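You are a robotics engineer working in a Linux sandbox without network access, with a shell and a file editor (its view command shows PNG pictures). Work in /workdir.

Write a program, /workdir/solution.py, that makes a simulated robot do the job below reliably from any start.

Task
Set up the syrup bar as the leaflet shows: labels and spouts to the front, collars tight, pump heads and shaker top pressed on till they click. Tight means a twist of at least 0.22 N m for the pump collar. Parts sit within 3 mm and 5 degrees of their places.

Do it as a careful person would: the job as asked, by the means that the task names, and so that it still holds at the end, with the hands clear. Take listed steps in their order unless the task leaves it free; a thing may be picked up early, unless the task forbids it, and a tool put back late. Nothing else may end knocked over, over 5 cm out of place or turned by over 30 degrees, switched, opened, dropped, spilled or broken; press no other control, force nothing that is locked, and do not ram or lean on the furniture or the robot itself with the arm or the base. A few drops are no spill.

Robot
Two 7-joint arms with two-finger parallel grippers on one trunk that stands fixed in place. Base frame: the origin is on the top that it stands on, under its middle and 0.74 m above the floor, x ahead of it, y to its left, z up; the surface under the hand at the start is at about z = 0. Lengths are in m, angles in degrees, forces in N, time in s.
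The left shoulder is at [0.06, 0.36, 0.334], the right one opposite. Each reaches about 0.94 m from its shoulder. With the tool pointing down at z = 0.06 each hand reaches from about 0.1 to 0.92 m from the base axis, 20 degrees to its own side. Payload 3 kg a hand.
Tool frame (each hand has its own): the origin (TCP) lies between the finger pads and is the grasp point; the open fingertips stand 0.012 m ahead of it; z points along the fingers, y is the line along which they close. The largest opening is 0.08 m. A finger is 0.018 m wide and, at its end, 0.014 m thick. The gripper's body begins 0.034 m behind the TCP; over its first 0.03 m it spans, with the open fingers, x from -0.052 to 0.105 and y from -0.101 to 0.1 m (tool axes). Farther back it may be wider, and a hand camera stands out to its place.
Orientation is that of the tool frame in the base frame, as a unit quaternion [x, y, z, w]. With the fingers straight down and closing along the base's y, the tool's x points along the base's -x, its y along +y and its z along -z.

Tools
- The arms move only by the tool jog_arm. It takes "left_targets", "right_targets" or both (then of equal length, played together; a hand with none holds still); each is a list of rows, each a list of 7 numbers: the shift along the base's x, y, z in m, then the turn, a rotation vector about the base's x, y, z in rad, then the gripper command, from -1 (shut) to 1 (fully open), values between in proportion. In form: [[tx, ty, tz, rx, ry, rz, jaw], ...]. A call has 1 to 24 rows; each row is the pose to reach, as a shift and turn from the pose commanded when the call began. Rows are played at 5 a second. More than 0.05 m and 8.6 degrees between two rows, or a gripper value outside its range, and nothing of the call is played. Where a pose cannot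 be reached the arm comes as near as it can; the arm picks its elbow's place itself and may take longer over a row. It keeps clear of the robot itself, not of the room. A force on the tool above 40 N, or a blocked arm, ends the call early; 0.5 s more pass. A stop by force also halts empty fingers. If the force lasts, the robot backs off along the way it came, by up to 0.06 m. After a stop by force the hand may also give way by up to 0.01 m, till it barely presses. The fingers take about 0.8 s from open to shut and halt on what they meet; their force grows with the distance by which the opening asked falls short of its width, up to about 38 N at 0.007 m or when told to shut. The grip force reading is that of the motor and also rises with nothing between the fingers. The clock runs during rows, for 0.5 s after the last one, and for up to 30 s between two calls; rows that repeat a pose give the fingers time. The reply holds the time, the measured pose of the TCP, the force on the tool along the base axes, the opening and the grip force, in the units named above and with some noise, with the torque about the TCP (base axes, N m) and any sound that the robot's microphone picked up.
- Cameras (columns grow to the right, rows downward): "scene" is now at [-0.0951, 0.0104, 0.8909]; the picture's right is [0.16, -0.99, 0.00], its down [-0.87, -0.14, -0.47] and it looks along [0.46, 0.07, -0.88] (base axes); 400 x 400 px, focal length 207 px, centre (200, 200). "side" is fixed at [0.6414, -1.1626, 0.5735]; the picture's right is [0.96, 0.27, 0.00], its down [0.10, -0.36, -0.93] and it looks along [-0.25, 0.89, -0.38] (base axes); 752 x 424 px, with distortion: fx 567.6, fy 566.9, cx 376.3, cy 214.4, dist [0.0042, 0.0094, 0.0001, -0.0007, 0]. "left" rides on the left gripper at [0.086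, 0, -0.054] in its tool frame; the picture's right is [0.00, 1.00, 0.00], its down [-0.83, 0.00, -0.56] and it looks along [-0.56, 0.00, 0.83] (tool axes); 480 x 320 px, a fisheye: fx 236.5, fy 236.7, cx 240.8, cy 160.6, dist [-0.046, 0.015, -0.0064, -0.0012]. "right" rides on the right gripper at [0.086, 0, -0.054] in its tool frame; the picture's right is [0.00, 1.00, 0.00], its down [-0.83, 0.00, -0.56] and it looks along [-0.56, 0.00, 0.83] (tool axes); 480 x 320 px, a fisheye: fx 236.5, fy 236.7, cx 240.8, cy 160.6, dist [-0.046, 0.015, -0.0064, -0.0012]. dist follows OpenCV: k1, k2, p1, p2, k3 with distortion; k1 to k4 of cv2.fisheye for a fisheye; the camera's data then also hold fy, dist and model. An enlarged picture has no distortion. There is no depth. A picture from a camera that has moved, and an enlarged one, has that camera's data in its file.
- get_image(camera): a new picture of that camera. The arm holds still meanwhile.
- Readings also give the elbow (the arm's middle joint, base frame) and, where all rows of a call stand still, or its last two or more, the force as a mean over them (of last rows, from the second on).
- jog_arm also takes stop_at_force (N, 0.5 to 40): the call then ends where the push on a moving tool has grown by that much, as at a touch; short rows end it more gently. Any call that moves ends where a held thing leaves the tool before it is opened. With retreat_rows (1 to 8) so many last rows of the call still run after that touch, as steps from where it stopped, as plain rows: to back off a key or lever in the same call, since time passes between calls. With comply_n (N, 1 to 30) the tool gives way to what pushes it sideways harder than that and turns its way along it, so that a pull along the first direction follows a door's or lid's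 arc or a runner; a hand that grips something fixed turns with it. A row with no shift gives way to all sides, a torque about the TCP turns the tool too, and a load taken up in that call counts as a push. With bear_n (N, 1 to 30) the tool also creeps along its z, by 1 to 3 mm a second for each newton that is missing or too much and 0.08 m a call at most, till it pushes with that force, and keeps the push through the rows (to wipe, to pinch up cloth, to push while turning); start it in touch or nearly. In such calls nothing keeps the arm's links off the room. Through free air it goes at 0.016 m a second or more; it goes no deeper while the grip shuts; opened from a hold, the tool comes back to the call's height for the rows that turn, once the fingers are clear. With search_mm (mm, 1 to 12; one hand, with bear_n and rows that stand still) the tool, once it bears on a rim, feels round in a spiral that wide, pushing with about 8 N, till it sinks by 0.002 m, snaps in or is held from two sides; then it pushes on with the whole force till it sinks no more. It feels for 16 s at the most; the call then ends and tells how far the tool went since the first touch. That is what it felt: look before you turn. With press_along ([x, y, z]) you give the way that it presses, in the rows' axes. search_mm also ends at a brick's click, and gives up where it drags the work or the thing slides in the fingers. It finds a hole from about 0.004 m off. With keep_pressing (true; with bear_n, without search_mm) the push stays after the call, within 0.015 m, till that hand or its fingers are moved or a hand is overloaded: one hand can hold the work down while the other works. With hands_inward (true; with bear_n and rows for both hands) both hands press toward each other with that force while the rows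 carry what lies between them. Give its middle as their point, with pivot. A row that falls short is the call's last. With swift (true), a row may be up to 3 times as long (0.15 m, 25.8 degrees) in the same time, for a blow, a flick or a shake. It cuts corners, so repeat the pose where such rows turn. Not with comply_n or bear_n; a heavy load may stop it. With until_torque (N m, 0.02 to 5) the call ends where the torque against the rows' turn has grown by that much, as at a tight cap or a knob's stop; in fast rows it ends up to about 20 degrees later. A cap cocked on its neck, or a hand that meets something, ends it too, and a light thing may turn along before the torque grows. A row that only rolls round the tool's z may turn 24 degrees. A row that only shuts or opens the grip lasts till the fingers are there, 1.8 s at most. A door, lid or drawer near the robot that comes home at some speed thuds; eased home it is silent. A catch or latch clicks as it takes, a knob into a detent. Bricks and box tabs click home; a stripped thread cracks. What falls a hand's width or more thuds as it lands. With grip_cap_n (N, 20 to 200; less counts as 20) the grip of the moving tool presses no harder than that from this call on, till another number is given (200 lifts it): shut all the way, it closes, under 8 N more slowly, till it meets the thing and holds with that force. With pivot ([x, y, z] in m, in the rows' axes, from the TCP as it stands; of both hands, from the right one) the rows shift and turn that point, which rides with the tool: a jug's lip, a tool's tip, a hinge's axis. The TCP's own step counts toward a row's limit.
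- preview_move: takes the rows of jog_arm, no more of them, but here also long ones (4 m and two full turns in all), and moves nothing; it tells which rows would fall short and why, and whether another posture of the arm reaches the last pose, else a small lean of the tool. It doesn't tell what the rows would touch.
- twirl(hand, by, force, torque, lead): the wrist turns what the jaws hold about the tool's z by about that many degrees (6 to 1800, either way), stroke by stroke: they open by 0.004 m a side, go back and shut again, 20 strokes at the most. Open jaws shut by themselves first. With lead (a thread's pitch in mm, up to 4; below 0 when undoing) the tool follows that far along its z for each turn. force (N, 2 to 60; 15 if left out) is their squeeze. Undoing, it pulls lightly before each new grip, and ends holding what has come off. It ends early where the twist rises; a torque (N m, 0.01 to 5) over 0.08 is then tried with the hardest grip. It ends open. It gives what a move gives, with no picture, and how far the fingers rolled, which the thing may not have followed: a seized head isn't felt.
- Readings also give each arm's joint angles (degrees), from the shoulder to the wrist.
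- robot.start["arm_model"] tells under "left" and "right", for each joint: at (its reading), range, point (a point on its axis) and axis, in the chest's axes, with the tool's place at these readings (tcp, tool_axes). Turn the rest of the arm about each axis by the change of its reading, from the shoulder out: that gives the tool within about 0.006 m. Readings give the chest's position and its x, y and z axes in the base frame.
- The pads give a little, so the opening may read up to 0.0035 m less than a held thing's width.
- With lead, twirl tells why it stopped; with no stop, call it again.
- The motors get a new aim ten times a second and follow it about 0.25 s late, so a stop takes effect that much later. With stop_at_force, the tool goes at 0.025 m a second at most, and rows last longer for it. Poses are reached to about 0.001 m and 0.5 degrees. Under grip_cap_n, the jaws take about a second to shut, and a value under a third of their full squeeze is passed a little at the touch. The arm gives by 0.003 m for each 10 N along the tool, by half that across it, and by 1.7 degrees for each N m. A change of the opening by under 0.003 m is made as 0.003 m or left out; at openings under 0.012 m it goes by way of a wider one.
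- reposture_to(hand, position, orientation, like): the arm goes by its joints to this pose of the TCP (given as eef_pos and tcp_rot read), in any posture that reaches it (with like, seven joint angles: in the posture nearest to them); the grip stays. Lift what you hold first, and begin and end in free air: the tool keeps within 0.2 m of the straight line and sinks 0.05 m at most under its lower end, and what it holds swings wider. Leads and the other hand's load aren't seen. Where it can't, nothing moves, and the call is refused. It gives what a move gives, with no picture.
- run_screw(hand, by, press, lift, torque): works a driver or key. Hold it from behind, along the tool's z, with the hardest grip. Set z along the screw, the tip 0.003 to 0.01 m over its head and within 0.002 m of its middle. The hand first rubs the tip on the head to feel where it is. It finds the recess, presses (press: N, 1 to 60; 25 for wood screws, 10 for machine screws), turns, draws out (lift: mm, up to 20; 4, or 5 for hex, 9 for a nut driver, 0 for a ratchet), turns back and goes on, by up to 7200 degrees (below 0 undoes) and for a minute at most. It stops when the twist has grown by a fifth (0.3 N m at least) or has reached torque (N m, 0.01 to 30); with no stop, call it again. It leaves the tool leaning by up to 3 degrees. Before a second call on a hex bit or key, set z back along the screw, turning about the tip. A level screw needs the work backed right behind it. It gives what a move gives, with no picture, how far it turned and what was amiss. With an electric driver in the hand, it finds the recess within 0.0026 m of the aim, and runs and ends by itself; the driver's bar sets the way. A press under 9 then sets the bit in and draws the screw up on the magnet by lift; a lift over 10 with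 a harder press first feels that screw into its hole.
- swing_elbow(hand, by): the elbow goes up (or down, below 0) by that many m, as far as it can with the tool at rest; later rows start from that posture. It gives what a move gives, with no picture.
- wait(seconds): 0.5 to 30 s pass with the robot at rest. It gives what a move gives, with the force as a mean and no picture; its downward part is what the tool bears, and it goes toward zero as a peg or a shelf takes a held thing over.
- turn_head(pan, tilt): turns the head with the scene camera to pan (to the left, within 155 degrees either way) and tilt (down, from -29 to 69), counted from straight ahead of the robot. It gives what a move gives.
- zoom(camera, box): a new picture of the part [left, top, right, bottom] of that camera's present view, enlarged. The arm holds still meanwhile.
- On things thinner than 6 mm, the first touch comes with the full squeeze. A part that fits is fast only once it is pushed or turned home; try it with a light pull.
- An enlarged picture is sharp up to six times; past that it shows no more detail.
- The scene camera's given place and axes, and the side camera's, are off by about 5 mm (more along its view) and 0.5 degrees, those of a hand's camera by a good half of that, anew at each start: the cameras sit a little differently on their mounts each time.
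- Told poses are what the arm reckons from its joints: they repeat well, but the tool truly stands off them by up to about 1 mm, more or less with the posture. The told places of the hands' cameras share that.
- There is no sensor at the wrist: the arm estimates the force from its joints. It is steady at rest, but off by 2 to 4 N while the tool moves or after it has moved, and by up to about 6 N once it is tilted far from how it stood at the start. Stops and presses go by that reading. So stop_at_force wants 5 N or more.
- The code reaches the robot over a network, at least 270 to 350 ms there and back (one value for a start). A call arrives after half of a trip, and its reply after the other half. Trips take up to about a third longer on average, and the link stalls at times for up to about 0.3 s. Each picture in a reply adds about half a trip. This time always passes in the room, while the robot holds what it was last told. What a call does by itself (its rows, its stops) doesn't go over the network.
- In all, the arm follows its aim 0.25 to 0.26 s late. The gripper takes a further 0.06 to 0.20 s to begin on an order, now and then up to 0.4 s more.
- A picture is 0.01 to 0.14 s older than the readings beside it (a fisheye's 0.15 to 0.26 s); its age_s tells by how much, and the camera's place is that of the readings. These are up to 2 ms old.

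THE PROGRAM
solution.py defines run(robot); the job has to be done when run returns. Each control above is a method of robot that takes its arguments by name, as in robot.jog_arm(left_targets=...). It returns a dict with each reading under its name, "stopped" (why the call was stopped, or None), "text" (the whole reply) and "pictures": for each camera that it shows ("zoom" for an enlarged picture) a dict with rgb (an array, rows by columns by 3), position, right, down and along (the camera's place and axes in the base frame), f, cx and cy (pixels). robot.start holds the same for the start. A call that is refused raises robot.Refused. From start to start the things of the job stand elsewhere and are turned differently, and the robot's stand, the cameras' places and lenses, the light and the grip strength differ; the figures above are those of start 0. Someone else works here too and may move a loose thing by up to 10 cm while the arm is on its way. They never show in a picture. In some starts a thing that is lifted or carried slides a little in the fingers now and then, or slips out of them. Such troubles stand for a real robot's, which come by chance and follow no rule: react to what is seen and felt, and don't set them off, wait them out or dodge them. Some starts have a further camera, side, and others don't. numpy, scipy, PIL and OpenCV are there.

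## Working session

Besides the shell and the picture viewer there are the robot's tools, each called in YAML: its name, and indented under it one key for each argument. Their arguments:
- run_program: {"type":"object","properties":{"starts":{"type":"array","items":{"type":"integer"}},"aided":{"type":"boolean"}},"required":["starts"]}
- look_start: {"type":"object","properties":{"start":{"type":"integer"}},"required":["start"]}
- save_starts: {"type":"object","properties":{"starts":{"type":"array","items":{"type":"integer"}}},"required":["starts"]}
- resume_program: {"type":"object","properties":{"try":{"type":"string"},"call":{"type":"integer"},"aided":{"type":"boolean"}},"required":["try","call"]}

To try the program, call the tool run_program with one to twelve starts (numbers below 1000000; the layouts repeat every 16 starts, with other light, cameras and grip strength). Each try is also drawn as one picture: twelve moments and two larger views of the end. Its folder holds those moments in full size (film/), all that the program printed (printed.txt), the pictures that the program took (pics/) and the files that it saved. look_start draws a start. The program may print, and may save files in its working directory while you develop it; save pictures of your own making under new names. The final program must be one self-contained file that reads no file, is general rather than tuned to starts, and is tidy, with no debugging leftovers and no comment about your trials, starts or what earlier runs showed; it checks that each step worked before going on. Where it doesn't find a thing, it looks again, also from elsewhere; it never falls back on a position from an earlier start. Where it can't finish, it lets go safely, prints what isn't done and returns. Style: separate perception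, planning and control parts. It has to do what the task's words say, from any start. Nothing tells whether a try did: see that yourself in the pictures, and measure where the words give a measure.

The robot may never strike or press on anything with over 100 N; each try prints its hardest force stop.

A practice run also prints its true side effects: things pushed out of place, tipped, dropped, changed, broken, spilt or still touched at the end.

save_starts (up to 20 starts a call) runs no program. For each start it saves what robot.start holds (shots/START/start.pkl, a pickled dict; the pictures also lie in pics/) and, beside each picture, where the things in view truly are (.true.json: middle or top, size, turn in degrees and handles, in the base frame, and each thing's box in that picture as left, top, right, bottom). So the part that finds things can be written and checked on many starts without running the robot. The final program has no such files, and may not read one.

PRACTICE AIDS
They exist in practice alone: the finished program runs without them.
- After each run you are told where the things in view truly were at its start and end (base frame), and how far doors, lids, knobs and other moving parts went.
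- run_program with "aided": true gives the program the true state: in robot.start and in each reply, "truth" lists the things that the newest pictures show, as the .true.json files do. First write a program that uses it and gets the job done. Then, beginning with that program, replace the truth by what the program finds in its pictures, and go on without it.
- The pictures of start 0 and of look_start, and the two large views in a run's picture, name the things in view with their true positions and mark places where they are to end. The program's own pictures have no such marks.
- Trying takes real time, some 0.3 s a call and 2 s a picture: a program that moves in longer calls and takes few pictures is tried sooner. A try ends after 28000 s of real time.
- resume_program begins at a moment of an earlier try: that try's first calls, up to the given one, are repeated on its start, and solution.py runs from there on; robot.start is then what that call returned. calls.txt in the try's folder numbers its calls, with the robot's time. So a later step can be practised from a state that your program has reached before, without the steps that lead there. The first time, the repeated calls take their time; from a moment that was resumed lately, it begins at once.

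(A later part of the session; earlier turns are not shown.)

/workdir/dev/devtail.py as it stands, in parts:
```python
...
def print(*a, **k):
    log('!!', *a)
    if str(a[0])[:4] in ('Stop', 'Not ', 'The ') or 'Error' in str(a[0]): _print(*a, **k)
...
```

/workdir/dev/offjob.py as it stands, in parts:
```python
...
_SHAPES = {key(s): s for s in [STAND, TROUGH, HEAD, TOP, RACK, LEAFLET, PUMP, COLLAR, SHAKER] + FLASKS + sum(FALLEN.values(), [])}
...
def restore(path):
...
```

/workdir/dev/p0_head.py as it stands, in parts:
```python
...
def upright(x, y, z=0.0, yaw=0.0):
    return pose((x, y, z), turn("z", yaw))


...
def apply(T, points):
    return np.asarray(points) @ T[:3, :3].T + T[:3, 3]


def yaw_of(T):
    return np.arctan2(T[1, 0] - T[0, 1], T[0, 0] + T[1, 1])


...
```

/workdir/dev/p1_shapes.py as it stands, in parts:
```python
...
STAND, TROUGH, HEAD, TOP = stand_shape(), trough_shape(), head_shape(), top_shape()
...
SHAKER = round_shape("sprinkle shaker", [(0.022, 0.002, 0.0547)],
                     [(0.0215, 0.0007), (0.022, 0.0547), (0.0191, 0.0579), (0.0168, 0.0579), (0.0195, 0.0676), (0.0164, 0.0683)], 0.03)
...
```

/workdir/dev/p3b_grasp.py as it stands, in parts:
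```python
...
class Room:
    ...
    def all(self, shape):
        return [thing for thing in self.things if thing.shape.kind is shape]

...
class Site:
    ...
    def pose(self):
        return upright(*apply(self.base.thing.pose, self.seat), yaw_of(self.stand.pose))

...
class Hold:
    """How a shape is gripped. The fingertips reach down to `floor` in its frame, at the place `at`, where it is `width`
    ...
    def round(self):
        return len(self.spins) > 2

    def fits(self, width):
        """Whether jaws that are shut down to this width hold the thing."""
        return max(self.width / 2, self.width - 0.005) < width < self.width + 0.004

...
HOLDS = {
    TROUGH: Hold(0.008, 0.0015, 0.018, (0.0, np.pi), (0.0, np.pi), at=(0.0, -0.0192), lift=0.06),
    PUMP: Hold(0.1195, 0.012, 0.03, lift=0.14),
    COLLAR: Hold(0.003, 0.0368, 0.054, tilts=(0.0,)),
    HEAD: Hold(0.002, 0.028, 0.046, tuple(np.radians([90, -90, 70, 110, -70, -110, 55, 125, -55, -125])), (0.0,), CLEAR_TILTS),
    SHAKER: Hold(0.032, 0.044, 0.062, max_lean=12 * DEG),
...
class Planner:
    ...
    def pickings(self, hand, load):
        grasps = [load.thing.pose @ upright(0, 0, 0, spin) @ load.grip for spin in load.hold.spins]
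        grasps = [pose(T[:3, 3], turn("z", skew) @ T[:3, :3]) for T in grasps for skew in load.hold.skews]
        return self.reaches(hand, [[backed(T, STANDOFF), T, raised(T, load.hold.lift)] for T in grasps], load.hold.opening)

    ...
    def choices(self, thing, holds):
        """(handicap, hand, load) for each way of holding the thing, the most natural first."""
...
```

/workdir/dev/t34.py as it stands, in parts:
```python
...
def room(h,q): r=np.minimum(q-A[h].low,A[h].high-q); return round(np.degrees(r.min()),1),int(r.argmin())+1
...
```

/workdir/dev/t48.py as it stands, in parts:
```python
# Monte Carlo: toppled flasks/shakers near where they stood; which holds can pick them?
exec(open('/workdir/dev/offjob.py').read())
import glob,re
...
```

View /workdir/runs/051_start270/film.png

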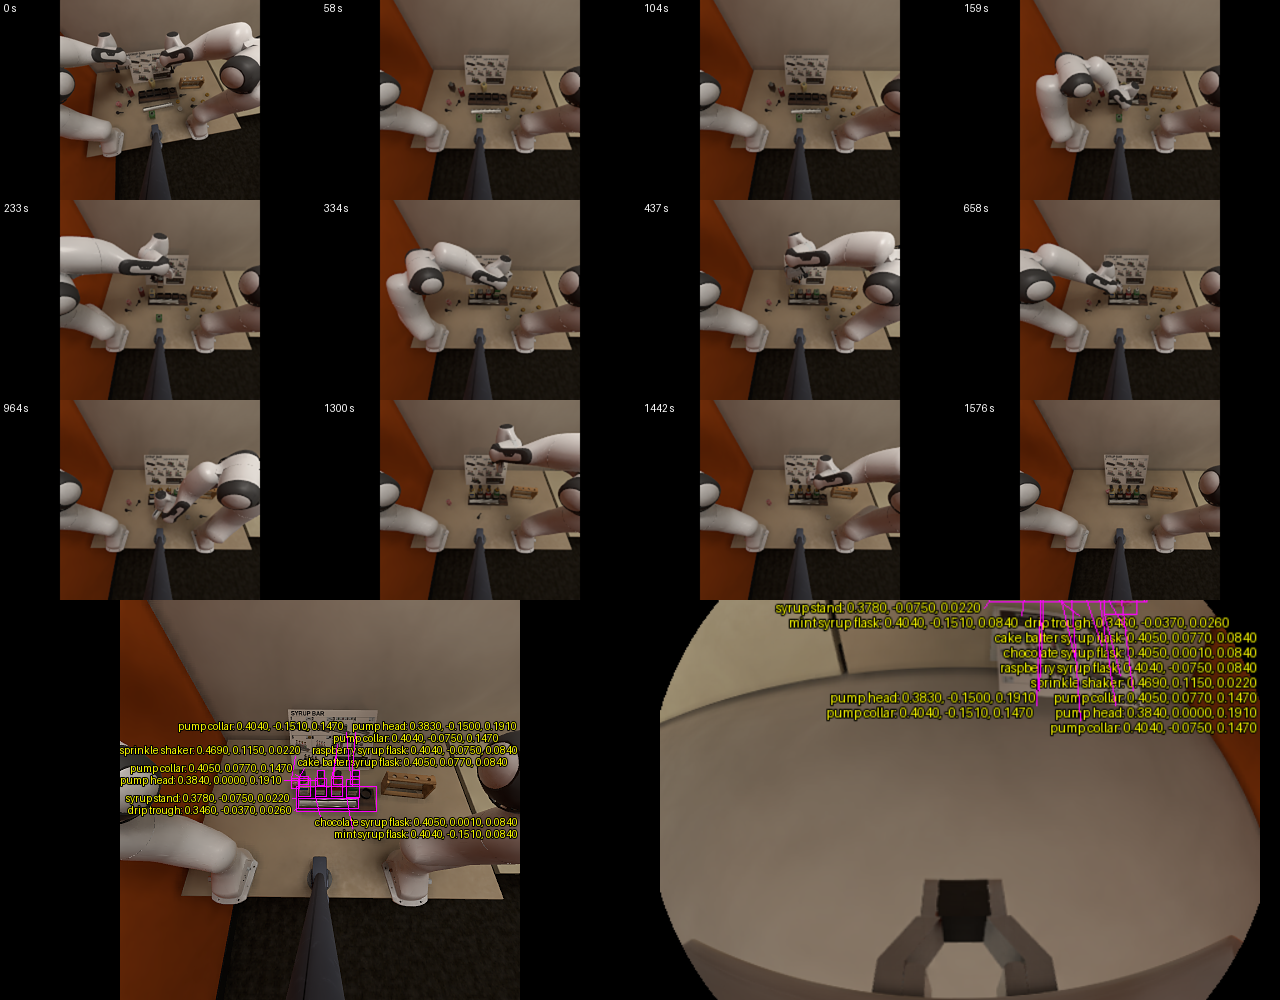

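```bash
cd /workdir; cat dev/ctx; grep -n "" runs/051_start270/printed.txt | tail -5 | cut -c1-200; ls runs/051_start270 | head -40; W=190 dev/ctx 051_start270 'sprinkle shaker:' 0 90 | head -150
```

```text
#!/bin/bash
# ctx RUN PATTERN before after
n=$(grep -n -- "$2" /workdir/runs/$1/log.txt | head -${K:-1} | tail -1 | cut -d: -f1); sed -n "$((n-$3)),$((n+$4))p" /workdir/runs/$1/log.txt | grep -v "zoom {" | sed -E "s/ T \[[^]]*\]//; s/ q \[[^]]*\]//; s/the force on the tool changed.*/FORCE/; s/ t [0-9.]+ p/ p/; s/'//g; s/,//g; s/ +/ /g; s/jog_arm/jog/; s/reposture_to/rep/; s/stop_at_force: /F/; s/ press_along: \[0 0 -1\]//; s/ \((left|right) hand\)//" | cut -c1-${W:-200}
1:Stopped: the sprinkle shaker could not be fitted.
2:Not done, or not confirmed: sprinkle shaker, shaker top.
calls.txt
cp_123.pkl
cp_147.pkl
cp_169.pkl
cp_189.pkl
cp_213.pkl
cp_234.pkl
cp_254.pkl
cp_279.pkl
cp_304.pkl
cp_348.pkl
cp_386.pkl
cp_39.pkl
cp_409.pkl
cp_433.pkl
cp_456.pkl
cp_558.pkl
cp_76.pkl
cp_99.pkl
end.pkl
end.png
film
film.png
fits.pkl
log.txt
pics
pics.pkl
printed.txt
solution.py
!! sprinkle shaker: the hand did not get through: stopped in row 3: the held thing left the tool; the commanded pose is now the measured one
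#568 jog r d=[0. 0. 0.] j=-1.00 n=1 p [0.3328 0.3003 0.0863] F [0.3 -1.8 1.2] w 0.0 25.6 
#569 jog r d=[ 0. 0.5 -0.4] j=-1.00 n=1 p [0.3328 0.3003 0.0863] F [0.3 -1.9 1.3] w 0.0 25.9 
#570 rep r p [0.3336 0.2183 0.2143] F [1.0 -0.5 -1.1] w 0.0 25.8 dq 0 
 #571 found sprinkle shaker [344. 296. 0.] ERR [ 1.1 -1.6 0. ] yaw 0.0 tilt 0.0/0
#572 rep r p [0.3105 0.2807 0.1578] F [1.8 -1.0 0.3] w 0.0 26.1 dq 0 
 #573 measure sprinkle shaker 0.6 332 moved [-0. -0. -0.1] 0.0 ERR [ 1.5 -0.8 -0.1] yaw 0.0 tilt 0.0/0
 #574 TRUTH new place sprinkle shaker [0.407 0.311 0.034] -100.0 0
#574 rep r p [0.3288 0.2888 0.1142] F [-0.7 0.4 0.1] w 0.0 25.5 dq 1 
 #575 TRUTH new place sprinkle shaker [0.431 0.316 0.034] -100.0 0
#575 jog r d=[0. 0. 0.] j=0.55 n=1 p [0.3288 0.2887 0.1141] F [-0.8 0.3 0.3] w 0.0615 0.0 
 #576 measure sprinkle shaker 0.19 333 moved [11.9 -4.5 -0. ] -0.0 
!! sprinkle shaker: the sprinkle shaker is not where it was
#577 rep r p [0.3035 0.2259 0.2146] F [-0.4 -2.3 -1.0] w 0.0615 0.0 dq 1 
 #578 found sprinkle shaker [432. 315. 0.] ERR [ 0.9 -1.5 0. ] yaw 0.0 tilt 0.0/0
#579 rep r p [0.4227 0.2984 0.1133] F [1.0 -0.6 -0.4] w 0.0615 0.1 dq 0 
#580 jog r d=[0. 0. 0.] j=0.55 n=1 p [0.4234 0.2991 0.114] F [1.0 -0.7 -0.7] w 0.0615 0.1 
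 #581 measure sprinkle shaker 0.55 332 moved [-0.8 0.3 0.1] -0.1 ERR [ 0.1 -1.2 0.1] yaw -0.0 tilt 0.0/0
#582 jog r d=[ 1.8 4.7 -19.3] j=0.55 n=1 p [0.4249 0.3032 0.0947] F [2.4 1.1 -0.8] w 0.0615 0.0 
#583 jog {F10} r d=[ 6.5 11.2 -48.3] j=0.55 n=3 p [0.4311 0.3147 0.0458] F [2.1 -1.2 0.5] w 0.0615 0.0 
 #584 measure sprinkle shaker 0.46 298 moved [0. 0.8 0.4] 0.1 ERR [ 0.1 -0.4 0.4] yaw 0.0 tilt 0.0/0
#585 jog r d=[0. 0.6 0.1] j=0.55 n=1 p [0.4312 0.3158 0.0457] F [2.0 -2.0 0.6] w 0.0615 0.0 
#586 jog r d=[0. 0. 0.] j=-1.00 n=1 p [0.4314 0.3158 0.0457] F [2.4 -1.4 0.7] w 0.0435 36.8 
#587 jog r d=[ 0. 0. 40.] j=-1.00 n=3 p [0.4311 0.3153 0.086] F [0.1 -1.5 -2.6] w 0.0435 36.5 
#588 rep r p [0.4311 0.3153 0.1463] F [1.2 0.7 -2.7] w 0.0435 37.4 dq 0 
 #589 TRUTH new place sprinkle shaker [0.504 0.131 0.022] 23.0 90
#589 rep r p [0.5005 0.1888 0.2602] F [1.6 -2.1 2.2] w 0.0 24.8 dq 71 heard: thud | stopped: the held thing left the tool; the commanded pose is now the measured one
!! sprinkle shaker: the arm stopped on its way: stopped: the held thing left the tool; the commanded pose is now the measured one
 #590 TRUTH new place sprinkle shaker [0.469 0.115 0.022] -159.0 90
#590 jog r d=[0. 0. 0.] j=-1.00 n=1 p [0.4974 0.1914 0.2565] F [-0.5 -1.5 -0.3] w 0.0 24.8 
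#591 rep r p [0.4567 0.1202 0.2141] F [1.9 0.5 -0.1] w 0.0 24.6 dq 0 
 #592 found sprinkle shaker#0 [468. 117. 0.] ERR [ 0.8 -1.5 -0. ] yaw -90.6 tilt 0.0/90
#593 rep r p [0.4956 0.0906 0.2099] F [0.2 1.4 0.1] w 0.0 24.8 dq 3 
#594 rep r p [0.4952 0.0913 0.1503] F [1.2 -1.2 -1.5] w 0.0 24.9 dq 1 
 #595 measure sprinkle shaker#0 0.47 335 moved [-0. 0.1 -0. ] 0.0 ERR [ 0.6 -1.3 -0. ] yaw -90.7 tilt 0.0/90
!! sprinkle shaker: the sprinkle shaker has fallen and cant be stood up
 #596 measure sprinkle shaker#0 0.47 335 moved [-0. 0.1 -0. ] 0.0 ERR [ 0.6 -1.4 -0.1] yaw -90.6 tilt 0.0/90
!! sprinkle shaker: the sprinkle shaker has fallen and cant be stood up
 #597 measure sprinkle shaker#0 0.47 335 moved [-0. 0. -0.] 0.0 ERR [ 0.6 -1.3 -0. ] yaw -90.6 tilt 0.0/90
!! sprinkle shaker: the sprinkle shaker has fallen and cant be stood up
 #598 measure sprinkle shaker#0 0.47 335 moved [-0. 0. -0.] 0.0 ERR [ 0.6 -1.4 -0.1] yaw -90.6 tilt 0.0/90
!! sprinkle shaker: the sprinkle shaker has fallen and cant be stood up
 #599 measure sprinkle shaker#0 0.47 335 moved [-0. 0.1 -0. ] 0.0 ERR [ 0.6 -1.3 -0.1] yaw -90.7 tilt 0.0/90
!! sprinkle shaker: the sprinkle shaker has fallen and cant be stood up
 #600 measure sprinkle shaker#0 0.47 335 moved [-0. 0.1 -0. ] 0.0 ERR [ 0.6 -1.3 -0.1] yaw -90.7 tilt 0.0/90
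!! sprinkle shaker: the sprinkle shaker has fallen and cant be stood up
 #601 measure sprinkle shaker#0 0.46 335 moved [-0. 0.1 -0. ] 0.0 ERR [ 0.6 -1.4 -0.1] yaw -90.7 tilt 0.0/90
!! sprinkle shaker: the sprinkle shaker has fallen and cant be stood up
!! Stopped: the sprinkle shaker could not be fitted.
#602 rep r p [0.496 0.0911 0.2799] F [0.4 -2.1 -3.1] w 0.0 24.7 dq 1 
#603 rep r p [0.424 -0.3606 0.8427] F [1.4 -2.4 -0.3] w 0.0 25.0 dq 2 
!! Not done or not confirmed: sprinkle shaker shaker top.
#604 get_image {camera: scene}
REAL 1657 cpu 385 MB 409
```

```bash
cd /workdir; export OMP_NUM_THREADS=1 OPENBLAS_NUM_THREADS=1; cat > dev/t60.py <<'E'
exec(open('/workdir/dev/offjob.py').read())
job=restore('runs/051_start270/cp_558.pkl'); room=job.room; pl=job.planner
F=[f for f in pickle.load(open('runs/051_start270/fits.pkl','rb')) if f['n']==595][0]
th=room.all(SHAKER)[0]; th.shape=_SHAPES[F['shape']]; th.pose=upright(*F['fit'][:2,3],0,yaw_of(F['fit'])); th.fell=True
print(th.pose.round(3), 'neck at', apply(th.pose@th.shape.rest,[0,0,.068]),'foot at', apply(th.pose@th.shape.rest,[0,0,0]), room.area)
for t in room.things:
    if not t.carrier: print(t.shape.name,t.pose[:3,3].round(3),round(np.degrees(yaw_of(t.pose))),end='; ')
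print()
H=HOLDS[th.shape]
def test(name,h):
    out=[]
    for _,hand,load in pl.choices(th,[h]):
        p=pl.pickings(hand,load); G=th.pose@load.grip
        if p: out.append((hand,G[:3,2].round(2).tolist(),round(p[0].cost,1)))
    print(name,out)
test('plain',H)
for x in (-0.02,0,.015,.025): test(x,replace(H,at=(x,0)))
test('skew',replace(H,opening=.08,skews=tuple(np.radians([20,-20,35,-35]))))
test('ends',Hold(0.012,0.068,0.08,HOLDS[HEAD].headings[:2],(0.0,),at=(-0.004,0)))
test('ends high',Hold(0.02,0.068,0.08,HOLDS[HEAD].headings[:2],(0.0,),at=(-0.004,0)))
E
python3 dev/t60.py; sed -n 1,310p dev/p3_plan.py | sed -n '/^class Space/,$p'
```

```text
[[-0.348 -0.938  0.     0.468]
 [ 0.938 -0.348  0.     0.117]
 [ 0.     0.     1.     0.   ]
 [ 0.     0.     0.     1.   ]] neck at [0.481 0.082 0.022] foot at [0.458 0.146 0.022] [[-0.02   0.792]
 [-0.85   0.556]]
stand [ 0.378 -0.075 -0.   ] -90; leaflet [ 0.567 -0.056 -0.   ] -90; rack [ 0.432 -0.423  0.   ] 84; sprinkle shaker [0.468 0.117 0.   ] 110; shaker top [ 0.199 -0.254  0.   ] 11; 
plain []
-0.02 []
0 []
0.015 []
0.025 []
skew []
ends [('left', [-0.24, -0.09, -0.97], np.float64(3.9))]
ends high [('right', [-0.24, -0.09, -0.97], np.float64(4.8)), ('left', [-0.24, -0.09, -0.97], np.float64(3.6)), ('right', [-0.43, -0.16, -0.89], np.float64(3.4)), ('left', [-0.43, -0.16, -0.89], np.float64(3.6))]
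class Space:
    """What one arm, with its opening and load, has to keep clear of, and how far the load may lean on its way."""

    def __init__(self, arm, solids, other_arm, other_q, opening=0.08, load=(), max_lean=np.pi):
        fingers = FINGER_BALLS + [0, 0, opening / 2, 0, 0]
        self.arm, self.solids, self.max_lean = arm, list(solids), max_lean
        self.table = np.vstack([ARM_BALLS, HAND_BALLS, fingers, fingers * [1, 1, -1, 1, 1], np.reshape(load, (-1, 5))])
        self.radii = self.table[:, 4]
        self.margins = np.zeros(len(self.table))
        self.margins[:len(ARM_BALLS) + len(HAND_BALLS)] = HAND_MARGIN
        self.margins[:len(ARM_BALLS)] = ARM_MARGIN
        self.moving = np.arange(len(self.table)) >= SHOULDER_BALLS
        self.feet = np.array([apply(base, ARM_BALLS[0, 1:4]) for base in (arm.base, other_arm.base)])
        other = np.vstack([ARM_BALLS, HAND_BALLS[::3], [(8, 0, y, -0.012, 0.03) for y in (-0.04, 0.04)]])
        self.other_centres, self.other_radii = other_arm.balls(other_q, other), self._guarded(other, 0.026)

    @staticmethod
    def _guarded(table, margin=0.02):
        """The radii within which the robot does not let its moving parts come near these balls."""
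        return table[:, 4] + np.where((table[:, 0] <= 1) & (np.abs(table[:, 2]) < 0.01), 0.023, margin)

    def clearances(self, q):
        """The least room, beyond the margins, of the arm's links and of the hand with its load."""
        centres = self.arm.balls(q, self.table).astype(np.float32)
        links = self.table[:, 0]
        room = distances(self.solids, centres).min(-1) - self.margins
        robot = np.minimum(distances(HEAD_POST, centres).min(-1) - POST_MARGIN, self._gaps(centres, self.other_centres, self.other_radii))
        for near, far in ((links <= 1, links >= 5), (links == 2, links >= 5), (links == 3, links >= 8)):
            gaps = self._gaps(centres[..., far, :], centres[..., near, :], self._guarded(self.table[near]))
            robot[..., far] = np.minimum(robot[..., far], gaps)
        room = np.minimum(room, robot) - self.radii
        return room[..., self.moving & (links < 7)].min(-1), room[..., links >= 7].min(-1)

    @staticmethod
    def _gaps(points, centres, radii):
        squares = ((points ** 2).sum(-1)[..., None] + (centres ** 2).sum(-1)[..., None, :]
                   - 2 * points @ np.swapaxes(centres, -1, -2))
        return (np.sqrt(np.maximum(squares, 0)) - radii).min(-1)

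    def rate(self, q, poses):
        """A cost for each start posture of going straight through `poses`; infinite where it can't."""
        trail, keeps_up = self.arm.follow(q, poses)
        joints = self.arm.joint_room(trail).min(0)
        cost = np.full(len(q), np.inf)
        ok = np.flatnonzero(keeps_up & (joints > JOINT_MARGIN) & (trail[..., 3].max(0) < STRETCHED))
        if len(ok):
            trail = trail[:, ok]
            links, hand = (room.min(0) for room in self.clearances(trail))
            agility = np.linalg.svd(self.arm.jacobian(self.arm.frames(trail[[0, -1]])), compute_uv=False)[..., -1].min(0)
            feet = (self._gaps(self.arm.balls(trail, HAND_BALLS), self.feet, ARM_BALLS[0, 4]) - HAND_BALLS[:, 4]).min((0, 2))
            value = (250 * np.clip(0.036 - feet, 0, 1)
                     + 3 * np.clip(1 - links / 0.06, 0, 1) ** 2 + 2 * np.clip(1 - hand / 0.02, 0, 1) ** 2
                     + 3 * np.clip(1 - joints[ok] / (25 * DEG), 0, 1) ** 2 + 3 * np.clip(1 - agility / 0.1, 0, 1) ** 2
                     + 0.25 * (((trail[0] - EASY_POSTURE) * [0.6, 0.7, 1, 0.3, 1.2, 0.5, 0.5]) ** 2).sum(-1))
            cost[ok] = np.where((links > 0) & (hand > 0) & (agility > 0.025), value, np.inf)
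        return cost

    def allows(self, q, poses):
        return bool(np.isfinite(self.rate(q[None], poses)[0]))

    def best_postures(self, poses, near=None):
        """(cost, start posture) for going straight through `poses`, the best first."""
        q = self.arm.postures(poses[0])
        if len(q):
            q = q[np.minimum(*self.clearances(q)) > 0]
        if not len(q):
            return []
        cost = self.rate(q, poses)
        if near is not None:
            cost = cost + 0.15 * np.abs(q - near).max(-1)
        return [(cost[i], q[i]) for i in np.argsort(cost) if np.isfinite(cost[i])]

    def leg_is_free(self, start, goal, margin):
        """Whether a straight move of the joints is clear and keeps the tool near its line and its lean."""
        t = np.linspace(0, 1, int(np.abs(goal - start).max() / (2.5 * DEG)) + 3)[:, None]
        q = start + t * (goal - start)
        tools = self.arm.tool(q)
        points = tools[:, :3, 3]
        line = unit(points[-1] - points[0])
        along = np.clip((points - points[0]) @ line, 0, np.linalg.norm(points[-1] - points[0]))
        gravity = tools[:, 2, :3]
        if (np.linalg.norm(points - points[0] - along[:, None] * line, axis=1).max() > 0.15
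                or points[:, 2].min() < min(points[0, 2], points[-1, 2]) - 0.035
                or (gravity @ gravity[0]).min() < np.cos(self.max_lean)):
            return False
        ramp = np.minimum(t, 1 - t)[:, 0] * np.abs(goal - start).max() / (20 * DEG)
        for room, wanted, gain in zip(self.clearances(q), (0.015, margin), (0.008, margin)):
            at_ends = np.where(t[:, 0] < 0.5, room[0], room[-1])
            if (room < np.minimum(wanted, at_ends - 0.002 + gain * ramp)).any():
                return False
        return True

    def _above(self, q):
        """The posture q, and those that a free move straight up from it leads to."""
        found = [q]
        for rise in (0.06, 0.13, 0.2):
            T = self.arm.tool(q)
            trail, keeps_up = self.arm.follow(q[None], [T, raised(T, rise)])
            if keeps_up[0] and self.arm.joint_room(trail[-1, 0]) > JOINT_MARGIN and self.leg_is_free(q, trail[-1, 0], 0.0):
                found.append(trail[-1, 0])
        return found

    def _milestones(self, start, goal, count, spread):
        """Postures in free air about the line from start to goal, with the wrist bent so that a load stays upright."""
        chance = np.random.default_rng(count)
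        t = np.clip(chance.uniform(-0.1, 1.1, (count, 1)), 0, 1)
        q = start + t * (goal - start) + chance.normal(0, spread, (count, 7)) * chance.uniform(0.2, 1, (count, 1)) / JOINT_WEIGHTS ** 0.5
        up = unit(np.hstack([1 - t, t]) @ self.arm.tool(np.array([start, goal]))[:, 2, :3])
        for _ in range(5):
            frames = self.arm.frames(q)
            error = np.cross((frames[:, 8, :3, :3] @ up[..., None])[..., 0], UP)
            q[:, 4:6] += np.clip((np.linalg.pinv(np.swapaxes(frames[:, 5:7, :2, 2], 1, 2)) @ error[:, :2, None])[..., 0], -0.5, 0.5)
        q = q[(np.linalg.norm(error, axis=1) < 0.02) & (self.arm.joint_room(q) > JOINT_MARGIN)]
        links, hand = self.clearances(q)
        return q[(links > 0.02) & (hand > NARROW_BERTH + 0.005)]

    def _route(self, nodes):
        """The shortest free chain of near postures from the first node to the second, or None."""
        lengths, others = cKDTree(nodes * JOINT_WEIGHTS).query(nodes * JOINT_WEIGHTS, min(16, len(nodes)))
        crowding = 1 + 2 * np.clip(1 - np.minimum(*self.clearances(nodes)) / 0.06, 0, 1)
        graph = csr_matrix(((lengths * crowding[:, None] + 1e-6).ravel(), others.ravel(), np.arange(len(nodes) + 1) * others.shape[1]))
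        graph, checked = graph.maximum(graph.T), set()
        for _ in range(120):
            costs, after = dijkstra(graph, indices=1, return_predecessors=True)
            if costs[0] > 1e5:
                return None
            chain = [0]
            while chain[-1] != 1:
                chain.append(after[chain[-1]])
            legs = set(zip(chain, chain[1:])) - checked
            blocked = [(i, j) for i, j in legs if not self.leg_is_free(nodes[i], nodes[j], NARROW_BERTH)]
            if not blocked:
                return nodes[chain]
            checked |= legs
            for i, j in blocked:
                graph[i, j] = graph[j, i] = 1e6
        return None

    def _straightened(self, chain):
        way, here = [], 0
        while here < len(chain) - 1:
            here = next((k for k in range(len(chain) - 1, here + 1, -1) if self.leg_is_free(chain[here], chain[k], WIDE_BERTH)), here + 1)
            way.append(chain[here])
        return way

    def way(self, start, goal):
        """Postures to pass through from start to goal by straight moves of the joints, or None."""
        if self.leg_is_free(start, goal, WIDE_BERTH):
            return [goal]
        starts, goals = self._above(start), self._above(goal)
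        for i, j in sorted(np.ndindex(len(starts), len(goals)), key=sum)[1:]:
            if self.leg_is_free(starts[i], goals[j], WIDE_BERTH):
                return [starts[i]] * (i > 0) + [goals[j]] + [goal] * (j > 0)
        for count, spread in ((600, 0.4), (3000, 0.7)):
            milestones = self._milestones(starts[-1], goals[-1], count, spread)
            chain = self._route(np.vstack([start, goal, *starts[1:], *goals[1:], milestones]))
            if chain is not None:
                return self._straightened(chain)
        return None


def arm_shadow(arm, q, last_link=8):
    """Solids that stand for the arm, up to a link, where it hides things from a camera."""
    table = np.vstack([ARM_BALLS, HAND_BALLS[::2]])
    table = table[table[:, 0] <= last_link]
    return [cylinder(radius, span(centre[2], 0.6 * radius), *centre[:2]) for centre, radius in zip(arm.balls(q, table), table[:, 4])]
```

```bash
cd /workdir; cat dev/show.py | head -30; python3 dev/show.py 051_start270 592 595; ls v | head
```

```text
import sys; sys.path.insert(0,'/workdir/dev')
from lib import *
# show.py RUN n n n ... : pictures taken at these call numbers
P={p['n']:p for p in run_pics(sys.argv[1])}
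save('a.png',grid([label(bright(P[int(n)]['rgb']),n) for n in sys.argv[2:]],3 if len(sys.argv)!=6 else 2))
a.png
all_scene.png
b.png
faces0.pkl
faces1.pkl
heads.pkl
k1.txt
k2.txt
list.txt
mounts0.pkl
```

```bash
cd /workdir; cat dev/devtail.py | head -150; cat dev/build.py; grep -n "" runs/051_start270/calls.txt | sed -n '556,562p;586,594p' | cut -c1-150
```

```text
# ---- development logger ----
import time as _time, pickle as _pickle, traceback as _tb
_LOG = open('log.txt', 'w'); _T0 = _time.time(); _PICS = []; _FITS = []
np.set_printoptions(precision=2, suppress=True, linewidth=250)
def log(*a): _LOG.write(" ".join(map(str, a)) + "\n"); _LOG.flush()
class _Spy:
    def __init__(s, robot): s.robot = robot; s.start = robot.start; s.Refused = robot.Refused; s.n = 0; s.last = robot.start; s.truth = []; s.known = {}
    def __getattr__(s, name):
        def call(**k):
            s.n += 1
            kk = {a: (round(b, 3) if isinstance(b, float) else b) for a, b in k.items() if a not in ('left_targets', 'right_targets', 'position', 'orientation', 'like', 'hand')}
            try: r = getattr(s.robot, name)(**k)
            except s.robot.Refused as e:
                log(f'#{s.n}', name, kk, 'REFUSED', e, k.get('hand'), np.round(k.get('position', 0), 3).tolist(), np.round(k.get('like', 0), 1).tolist()); s.n -= 1; raise
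            if 'truth' in r:
                s.truth = r['truth']
                for t in s.truth:
                    old = s.known.setdefault(t['name'], [])
                    if not any(np.linalg.norm(np.subtract(t['centre'], c)) < .008 for c in old):
                        if s.n > 30 and (t['foot_top_z'][0] < .012 or t['tilt'] > 15): log(f'   #{s.n} TRUTH new place', t['name'], t['centre'], t['yaw'], t['tilt'])
                        old.append(t['centre'])
            if name in ('zoom', 'get_image'):
                pic = list(r['pictures'].values())[0]
                _PICS.append(dict(n=s.n, camera=k['camera'], kind=name, position=pic['position'], cx=pic['cx'], truth=r.get('truth'),
                                  **{a: s.last[a] for a in ('left_eef_pos', 'left_tcp_rot', 'right_eef_pos', 'right_tcp_rot', 'left_width', 'right_width')}))
                log(f'#{s.n}', name, kk); return r
            if 'left_eef_pos' in r: s.last = r
            h = s.h = 'left' if 'left_targets' in k or k.get('hand') == 'left' else 'right' if name != 'wait' else getattr(s, '__dict__').get('h', 'left')
            extra = [l for l in r['text'].split('\n') if not l.startswith(('left_', 'right_', 'chest', 'head pan', 'time_s', 'left joints', 'right joints', 'stops so far'))]
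            rows = k.get(h + '_targets')
            log(f'#{s.n}', name, kk or '', h[0], (f'd={(np.array(rows[-1][:3]) * 1000).round(1)}{f" r{np.degrees(np.linalg.norm(rows[-1][3:6])):.1f}" if np.linalg.norm(rows[-1][3:6]) > .01 else ""} j={rows[-1][6]:.2f} n={len(rows)}' if rows else ''), 't', r.get('time_s'), 'p', r.get(h + '_eef_pos'), 'F', r.get(h + '_ft_force'), 'T', r.get(h + '_ft_torque'),
                'w', r.get(h + '_width'), r.get(h + '_grip_force'), f"q {r.get(h + '_joint angles')} dq {np.abs(np.array(r.get(h + '_joint angles')) - k['like']).max():.0f}" if name == 'reposture_to' else '', ' | '.join(extra))
            return r
        return call
def key(s): return s.name if s is s.kind else f'{s.name}#{FALLEN[s.kind].index(s) if s in FALLEN[s.kind] else 0}'
def truth_of(shape, T, within=.03):
    while shape is not shape.kind: shape, T = shape.righted, T @ shape.rest
    n = 'syrup stand' if shape is STAND else shape.name.replace(' flask', ' syrup flask')
    c = {STAND: (0, 0, .022), TROUGH: (0, 0, .01), PUMP: (0, 0, .078), COLLAR: (0, 0, .0085), HEAD: (0, -.0205, .0105), SHAKER: (0, 0, .034), TOP: (0, 0, .008)}.get(shape, (0, 0, .0675))
    P = apply(T, c); L = [t for t in SPY.truth if t['name'] == n]
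    t = min(L, key=lambda t: np.linalg.norm(P - t['centre'])) if L else None
    return (t, P) if t and np.linalg.norm(P - t['centre']) < within else (None, P)
def truth_error(shape, T):
    t, P = truth_of(shape, T)
    return f"ERR {((P - t['centre']) * 1000).round(1)} yaw {np.degrees(wrap(yaw_of(T) - t['yaw'] * DEG, shape.symmetry or 1e-6)):.1f} tilt {np.degrees(lean_of(T)):.1f}/{t['tilt']}" if t else ''
def _record(kind, shape, T, picture, fit, **more):
    _FITS.append(dict(kind=kind, n=SPY.n, shape=key(shape), T=T, camera=picture.camera, eye=picture.pose, blockers=[(b.frame, b.half, b.radius) for b in picture.blockers],
                      fit=fit.pose, support=fit.support, truth=truth_of(shape, T)[0], **more))
_in_hand, _locate, _calibrate, _measure, _fill = locate_in_hand, locate, calibrate, Scout.measure, Job.fill
def locate_in_hand(shape, T, tool, picture, *a):
    fit = _in_hand(shape, T, tool, picture, *a); change = inverse(tool) @ fit.pose @ inverse(T) @ tool
    _record('hand', shape, T, picture, fit, tool=tool)
    log(f'   #{SPY.n} in hand', round(fit.support, 2), len(fit.sure), (change[:3, 3] * 1000).round(1), np.degrees(Rotation.from_matrix(change[:3, :3]).as_rotvec()).round(1), truth_error(shape, fit.pose), '| before', truth_error(shape, T))
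    return fit
_relocate = relocate
def relocate(*a):
    global _LAST
    _LAST = _relocate(*a); return _LAST
def calibrate(shape, pictures, *a, **k):
    fit, mount = _calibrate(shape, pictures, *a, **k)
    log('   calibrated', pictures[0].camera, truth_error(shape, fit)); return fit, mount
def _logged_measure(self, thing, picture, *a, **k):
    T = thing.pose
    try: return _measure(self, thing, picture, *a, **k)
    finally:
        fit = _LAST; _record('rest', thing.shape, T, picture, fit, args=a, looks=self.looks_of(thing) is not thing.shape, placed=thing.placed)
        log(f'   #{SPY.n} measure', key(thing.shape), round(fit.support, 2), len(fit.sure), 'moved', ((fit.pose[:3, 3] - T[:3, 3]) * 1000).round(1), round(np.degrees(wrap(yaw_of(fit.pose) - yaw_of(T))), 1), truth_error(thing.shape, fit.pose))
def _logged_fill(self, site, *a):
    global JOB; JOB = self
    log('==', site.name); checkpoint(self)
    if site is self.sites[0]: show_room(self.room)
    r = _fill(self, site, *a)
    log('   done', site.name, [(t['name'][:11], t['centre'], t['yaw'], t['tilt']) for t in SPY.truth if np.linalg.norm(t['centre'][:2] - site.pose[:2, 3]) < .03 and 'stand' not in t['name']]); return r
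_print = print
def print(*a, **k):
    log('!!', *a)
    if str(a[0])[:4] in ('Stop', 'Not ', 'The ') or 'Error' in str(a[0]): _print(*a, **k)
_add = Room.add
def _logged_add(self, shape, T):
    log(f'   #{SPY.n} found', key(shape), (T[:3, 3] * 1000).round(), truth_error(shape, T)); return _add(self, shape, T)
Scout.measure, Job.fill, Room.add = _logged_measure, _logged_fill, _logged_add
def show_room(room):
    log('area', room.area.tolist())
    for t in room.things: log('  ', t.shape.name, t.pose[:3, 3] * 1000, round(np.degrees(yaw_of(t.pose))), {k: round(float(v), 2) for k, v in t.signs.items()} or '', truth_error(t.shape, t.pose))
_run = run if 'run' in globals() else None
def run(robot):
    global SPY, _START
    SPY = _Spy(robot); _START = dict(robot.start)
    try:
        (globals().get('experiment') or _run)(SPY)
        if 'JOB' in globals():
            uv = JOB.scout.cameras.picture(SPY.get_image(camera='scene')['pictures']['scene'], 'scene').project(JOB.room.all(STAND)[0].pose[:3, 3] + .1 * UP)
            cv2.imwrite('end.png', JOB.scout.cameras.zoom('scene', uv - 52, uv + 52)['rgb'][..., ::-1]); _pickle.dump(SPY.truth, open('end.pkl', 'wb'))
    except Exception:
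        log(_tb.format_exc()); print(_tb.format_exc()[-200:])
    finally:
        log('REAL', round(_time.time() - _T0), 'cpu', round(_time.process_time()), 'MB', __import__('resource').getrusage(0).ru_maxrss // 1024); _pickle.dump(_PICS, open('pics.pkl', 'wb')); _pickle.dump(_FITS, open('fits.pkl', 'wb'))
_SHAPES = {key(s): s for s in [STAND, TROUGH, HEAD, TOP, RACK, LEAFLET, PUMP, COLLAR, SHAKER] + FLASKS + sum(FALLEN.values(), [])}
_SHAPES['x'] = Shape('x', HEAD.creases, HEAD.opaque, HEAD.bulk)
def checkpoint(job, tag=''):
    th = job.room.things + job.room.lost; ix = lambda t: None if t is None else th.index(t)
    d = dict(things=[{**vars(t), 'shape': key(t.shape), 'carrier': ix(t.carrier)} for t in th], lost=len(job.room.lost), area=job.room.area, sites=[ix(s.thing) for s in job.sites], done=[s.done for s in job.sites], mounts=job.scout.cameras.mounts,
             jaws=job.body.jaws, aims=job.body.aims, loads={h: l and (ix(l.thing), vars(l.hold), l.held) for h, l in job.mover.loads.items()}, unseen=job.scout.unseen, start=_START, last={k: v for k, v in job.body.readings.items() if k != 'pictures'})
    _pickle.dump(d, open(f'cp_{SPY.n}.pkl', 'wb')); log('CHECKPOINT', SPY.n, tag, 'cpu', round(_time.process_time()), 'real', round(_time.time() - _T0))
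def restore(robot, path):
    global _START
    d = _pickle.load(open(path, 'rb')); robot.start = _START = d['start']; robot.n = int(path.split('_')[-1][:-4]); robot.last = d['last']
    job = Job(robot); job.body.readings = d['last']; job.body.jaws = d['jaws']; job.body.aims = d['aims']; job.room.area = d['area']; job.scout.cameras.mounts = d['mounts']; job.scout.unseen = d['unseen']
    for t in d['things']:
        job.room.things.append(Thing(_SHAPES[t['shape']], t['pose'])); vars(job.room.things[-1]).update({k: v for k, v in t.items() if k != 'shape'})
    th = job.room.things; job.sites = leaflet_steps(job.room.all(STAND)[0])
    for t in th: t.carrier = None if t.carrier is None else th[t.carrier]
    k = len(th) - d['lost']; job.room.things, job.room.lost = th[:k], th[k:]
    for s, i, k in zip(job.sites, d['sites'], d['done']): s.thing, s.done = None if i is None else th[i], k
    job.mover.loads.update({h: l and Load(th[l[0]], Hold(**l[1]), l[2], th[l[0]].pose) for h, l in d['loads'].items()})
    return job
import sys
# usage: build.py final | build.py part1 part2 ... (dev build with logger)
P='/workdir/dev/'
ALL=['p0_head','p1_shapes','p2a_fit','p2b_find','p3_plan','p3b_grasp','p4_move','p5_scout','p6_job']
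args=sys.argv[1:]
if args==['final']: parts=ALL
elif args and args[0]=='dev': parts=ALL+['devtail']+args[1:]
else: parts=args
open('/workdir/solution.py','w').write(''.join(open(P+p+'.py').read() for p in parts))
556:556 1453.6 s jog_arm
557:557 1457.0 s reposture_to
558:558 1457.4 s zoom
559:559 1468.6 s reposture_to
560:560 1470.0 s reposture_to
561:561 1471.6 s jog_arm
562:562 1471.9 s zoom
586:586 1527.4 s jog_arm
587:587 1528.8 s jog_arm
588:588 1530.4 s reposture_to
589:589 1532.5 s reposture_to
590:590 1533.5 s jog_arm
591:591 1535.3 s reposture_to
592:592 1535.7 s zoom
593:593 1540.8 s reposture_to
594:594 1542.1 s reposture_to
```

View /workdir/v/a.png

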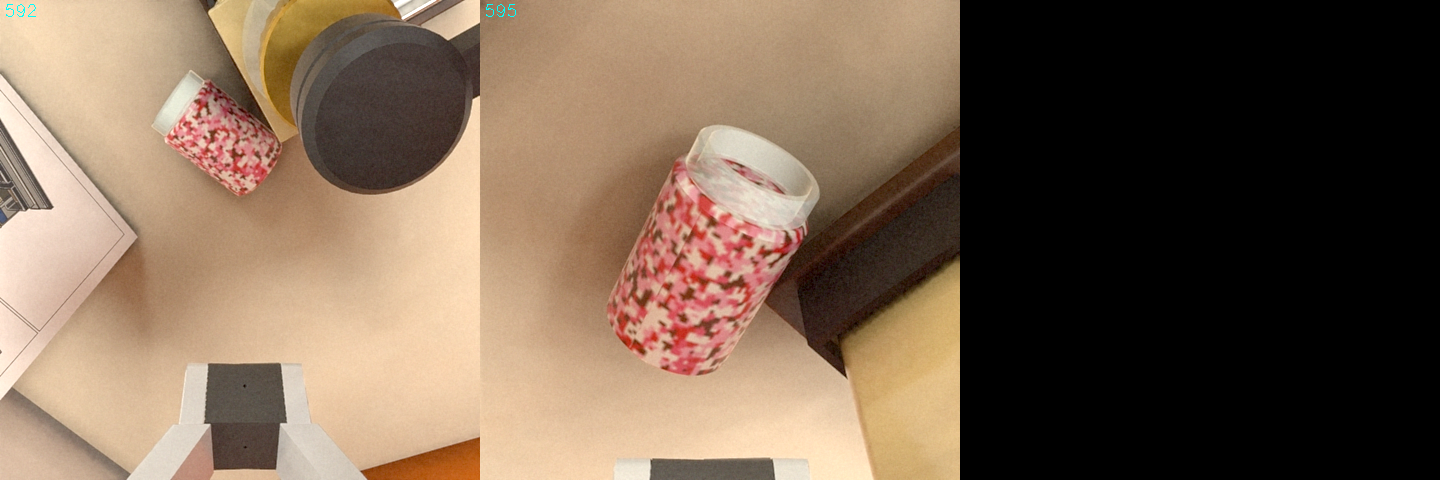

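```bash
cd /workdir; export OMP_NUM_THREADS=1 OPENBLAS_NUM_THREADS=1; cat dev/x17.py; echo ----; cat dev/x12.py; echo; sed -n '/^HOLDS.update/,/^@dataclass/p' dev/p3b_grasp.py
```

```text
def experiment(robot):
    job = Job(robot); job.explore()
    for t in job.room.all(COLLAR):
        known = [c for c in SPY.known.get('pump collar', [])]
        if not any(np.linalg.norm(t.pose[:2, 3] - c[:2]) < .02 for c in known): t.carrier = t.carrier; t.unlisted = True
    loose = Job.loose
    Job.loose = lambda self, site: [t for t in loose(self, site) if not getattr(t, 'unlisted', False)]
    def yaws(hand):
        SPY.get_image(camera=hand)
        near = {t['name'].split()[-1]: t for t in SPY.truth if np.linalg.norm(t['centre'][:2] - job.sites[10].pose[:2, 3]) < .02}
        return (wrap(near['collar']['yaw'] - near['flask']['yaw'], 360), near['collar']['centre'][2], near['flask']['yaw']) if 'collar' in near and 'flask' in near else list(near)
    def screw(self, hand, site):
        body, lowest = self.body, site.pose[2, 3] + 0.0205
        body.move(hand, raised(body.aims[hand], lowest + THREAD_TRAVEL + 0.0015 - body.tool(hand)[2, 3]), stop_at_force=8)
        rng = np.random.default_rng(1)
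        for k, force in enumerate([22] + [22, 32, 45, 60] * 4):
            if k:
                body.move(hand, raised(body.aims[hand], lowest + 0.002 - body.tool(hand)[2, 3]), stop_at_force=8)
                r = body.twirl(hand, by=-float(rng.uniform(120, 260)), force=60, torque=2.0, lead=-3.2)
                log('   UNDO', r['fingers rolled'], r['stopped'], yaws(hand))
                body.grip(hand, 0.054)
                body.move(hand, raised(body.aims[hand], lowest + 0.003 - body.tool(hand)[2, 3]), stop_at_force=8)
            body.sounds.clear()
            r = body.twirl(hand, by=450 if k else 900, force=force, torque=0.4, lead=1.5 if k else 3.2)
            log('   TWIRLED force', force, r['fingers rolled'], r['strokes'], 'TORQUE' if r['stopped'] and 'asked' in r['stopped'] else r['stopped'], yaws(hand), body.sounds)
        return True
    Hands.screw = screw
    for k in (2, 6, 10): job.fill(job.sites[k])
----

def experiment(robot):
    import random
    job = Job(robot); job.explore(); room, planner, hands, body, scout, mover = job.room, job.planner, job.hands, job.body, job.scout, job.mover
    rng = random.Random(int(abs(room.all(STAND)[0].pose[1, 3]) * 1e6)); armed = [False]; carry = hands.carry; outcomes = []
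    def dropping(hand, targets, height):
        if not armed[0]: return carry(hand, targets, height)
        armed[0] = False
        reach = planner.placings(hand, mover.loads[hand], targets, height)[0]
        mover.travel(OTHER[hand], reach.park)
        arm, q0 = body.arms[hand], body.posture(hand); way = mover.space(hand).way(q0, reach.posture)
        if way is None: return carry(hand, targets, height)
        qs = np.vstack([a + np.linspace(0, 1, 60)[:, None] * (b - a) for a, b in zip([q0] + list(way), way)])
        P = arm.tool(qs)[:, :3, 3]; s = np.r_[0, np.cumsum(np.linalg.norm(np.diff(P, axis=0), axis=1))]
        d = min(rng.uniform(.01, .12), .5 * s[-1]); k = np.searchsorted(s, d)
        for q in list(way)[:k // 60] + [qs[k]]: body.reposture(hand, q)
        steps = np.array([[np.interp(d + .035 * i, s, P[:, j]) for j in range(3)] for i in (1, 2, 3)]) - P[k]
        if not mover.space(hand).allows(body.posture(hand), [shifted(body.aims[hand], v) for v in steps]): steps = 0 * steps
        body.jaws[hand] = mover.loads[hand].hold.width + .02
        body.jog(hand, np.hstack([steps, 0 * steps])); log('== DROPPED', SPY.n, key(mover.loads[hand].thing.shape), (P[k] * 1000).round()); outcomes.append(key(mover.loads[hand].thing.shape)[:9])
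        body.grip(hand, 0.0); raise Trouble('injected')
    hands.carry = dropping
    for site in job.sites:
        if not site.base.thing: continue
        armed[0] = rng.random() < (.3 if site.shape in FLASKS + [PUMP] else .6)
        try: job.fill(site)
        except Trouble as e:
            log('== FAILED', e); room.unknown_height = 0; outcomes.append('FAIL'); checkpoint(job)
            hands.give_up(); scout.cameras.overview()
            for t in room.lost + [t for t in room.things if t.fell]: INVENTORY[t.shape.kind] -= 1
            room.lost = []
            for t in room.things:
                if t.fell: t.shape, t.fell = Shape('x', t.shape.creases, t.shape.opaque, t.shape.bulk), False
    mover.park_both(); scout.cameras.overview(); _print(outcomes)

HOLDS.update({shape: lying_hold(shape, *LYING_HOLDS[kind]) for kind, shapes in FALLEN.items() for shape in shapes})
MAKESHIFTS.update({shape: [Hold(0.003, np.ptp(shape.points[:, 0]), 0.046, HOLDS[HEAD].headings[:2], (0.0,))]
                   for shape in FALLEN[HEAD] + FALLEN[COLLAR][:1] + FALLEN[TOP][:1]})
MAKESHIFTS.update({shape: [replace(HOLDS[shape], at=(x, HOLDS[shape].at[1])) for x in places]
                   for kind, places in {SHAKER: (0.015,), **dict.fromkeys(FLASKS, (0.0, 0.035))}.items() for shape in FALLEN[kind]})
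MAKESHIFTS[LYING_PUMP] = [replace(HOLDS[LYING_PUMP], at=(x, 0.0), width=width, opening=0.036 + 1.5 * width,
                                  skews=tuple(np.radians([0, 25, -25, 50, -50]))) for x, width in ((0.0, 0.018), (0.055, 0.006))]
MAKESHIFTS[LYING_PUMP].append(Hold(0.0228, 0.0015, 0.016, HOLDS[HEAD].headings[:2], (0.0,), at=(-0.0157, 0.0), lift=0.14, max_lean=np.pi))


@dataclass
```

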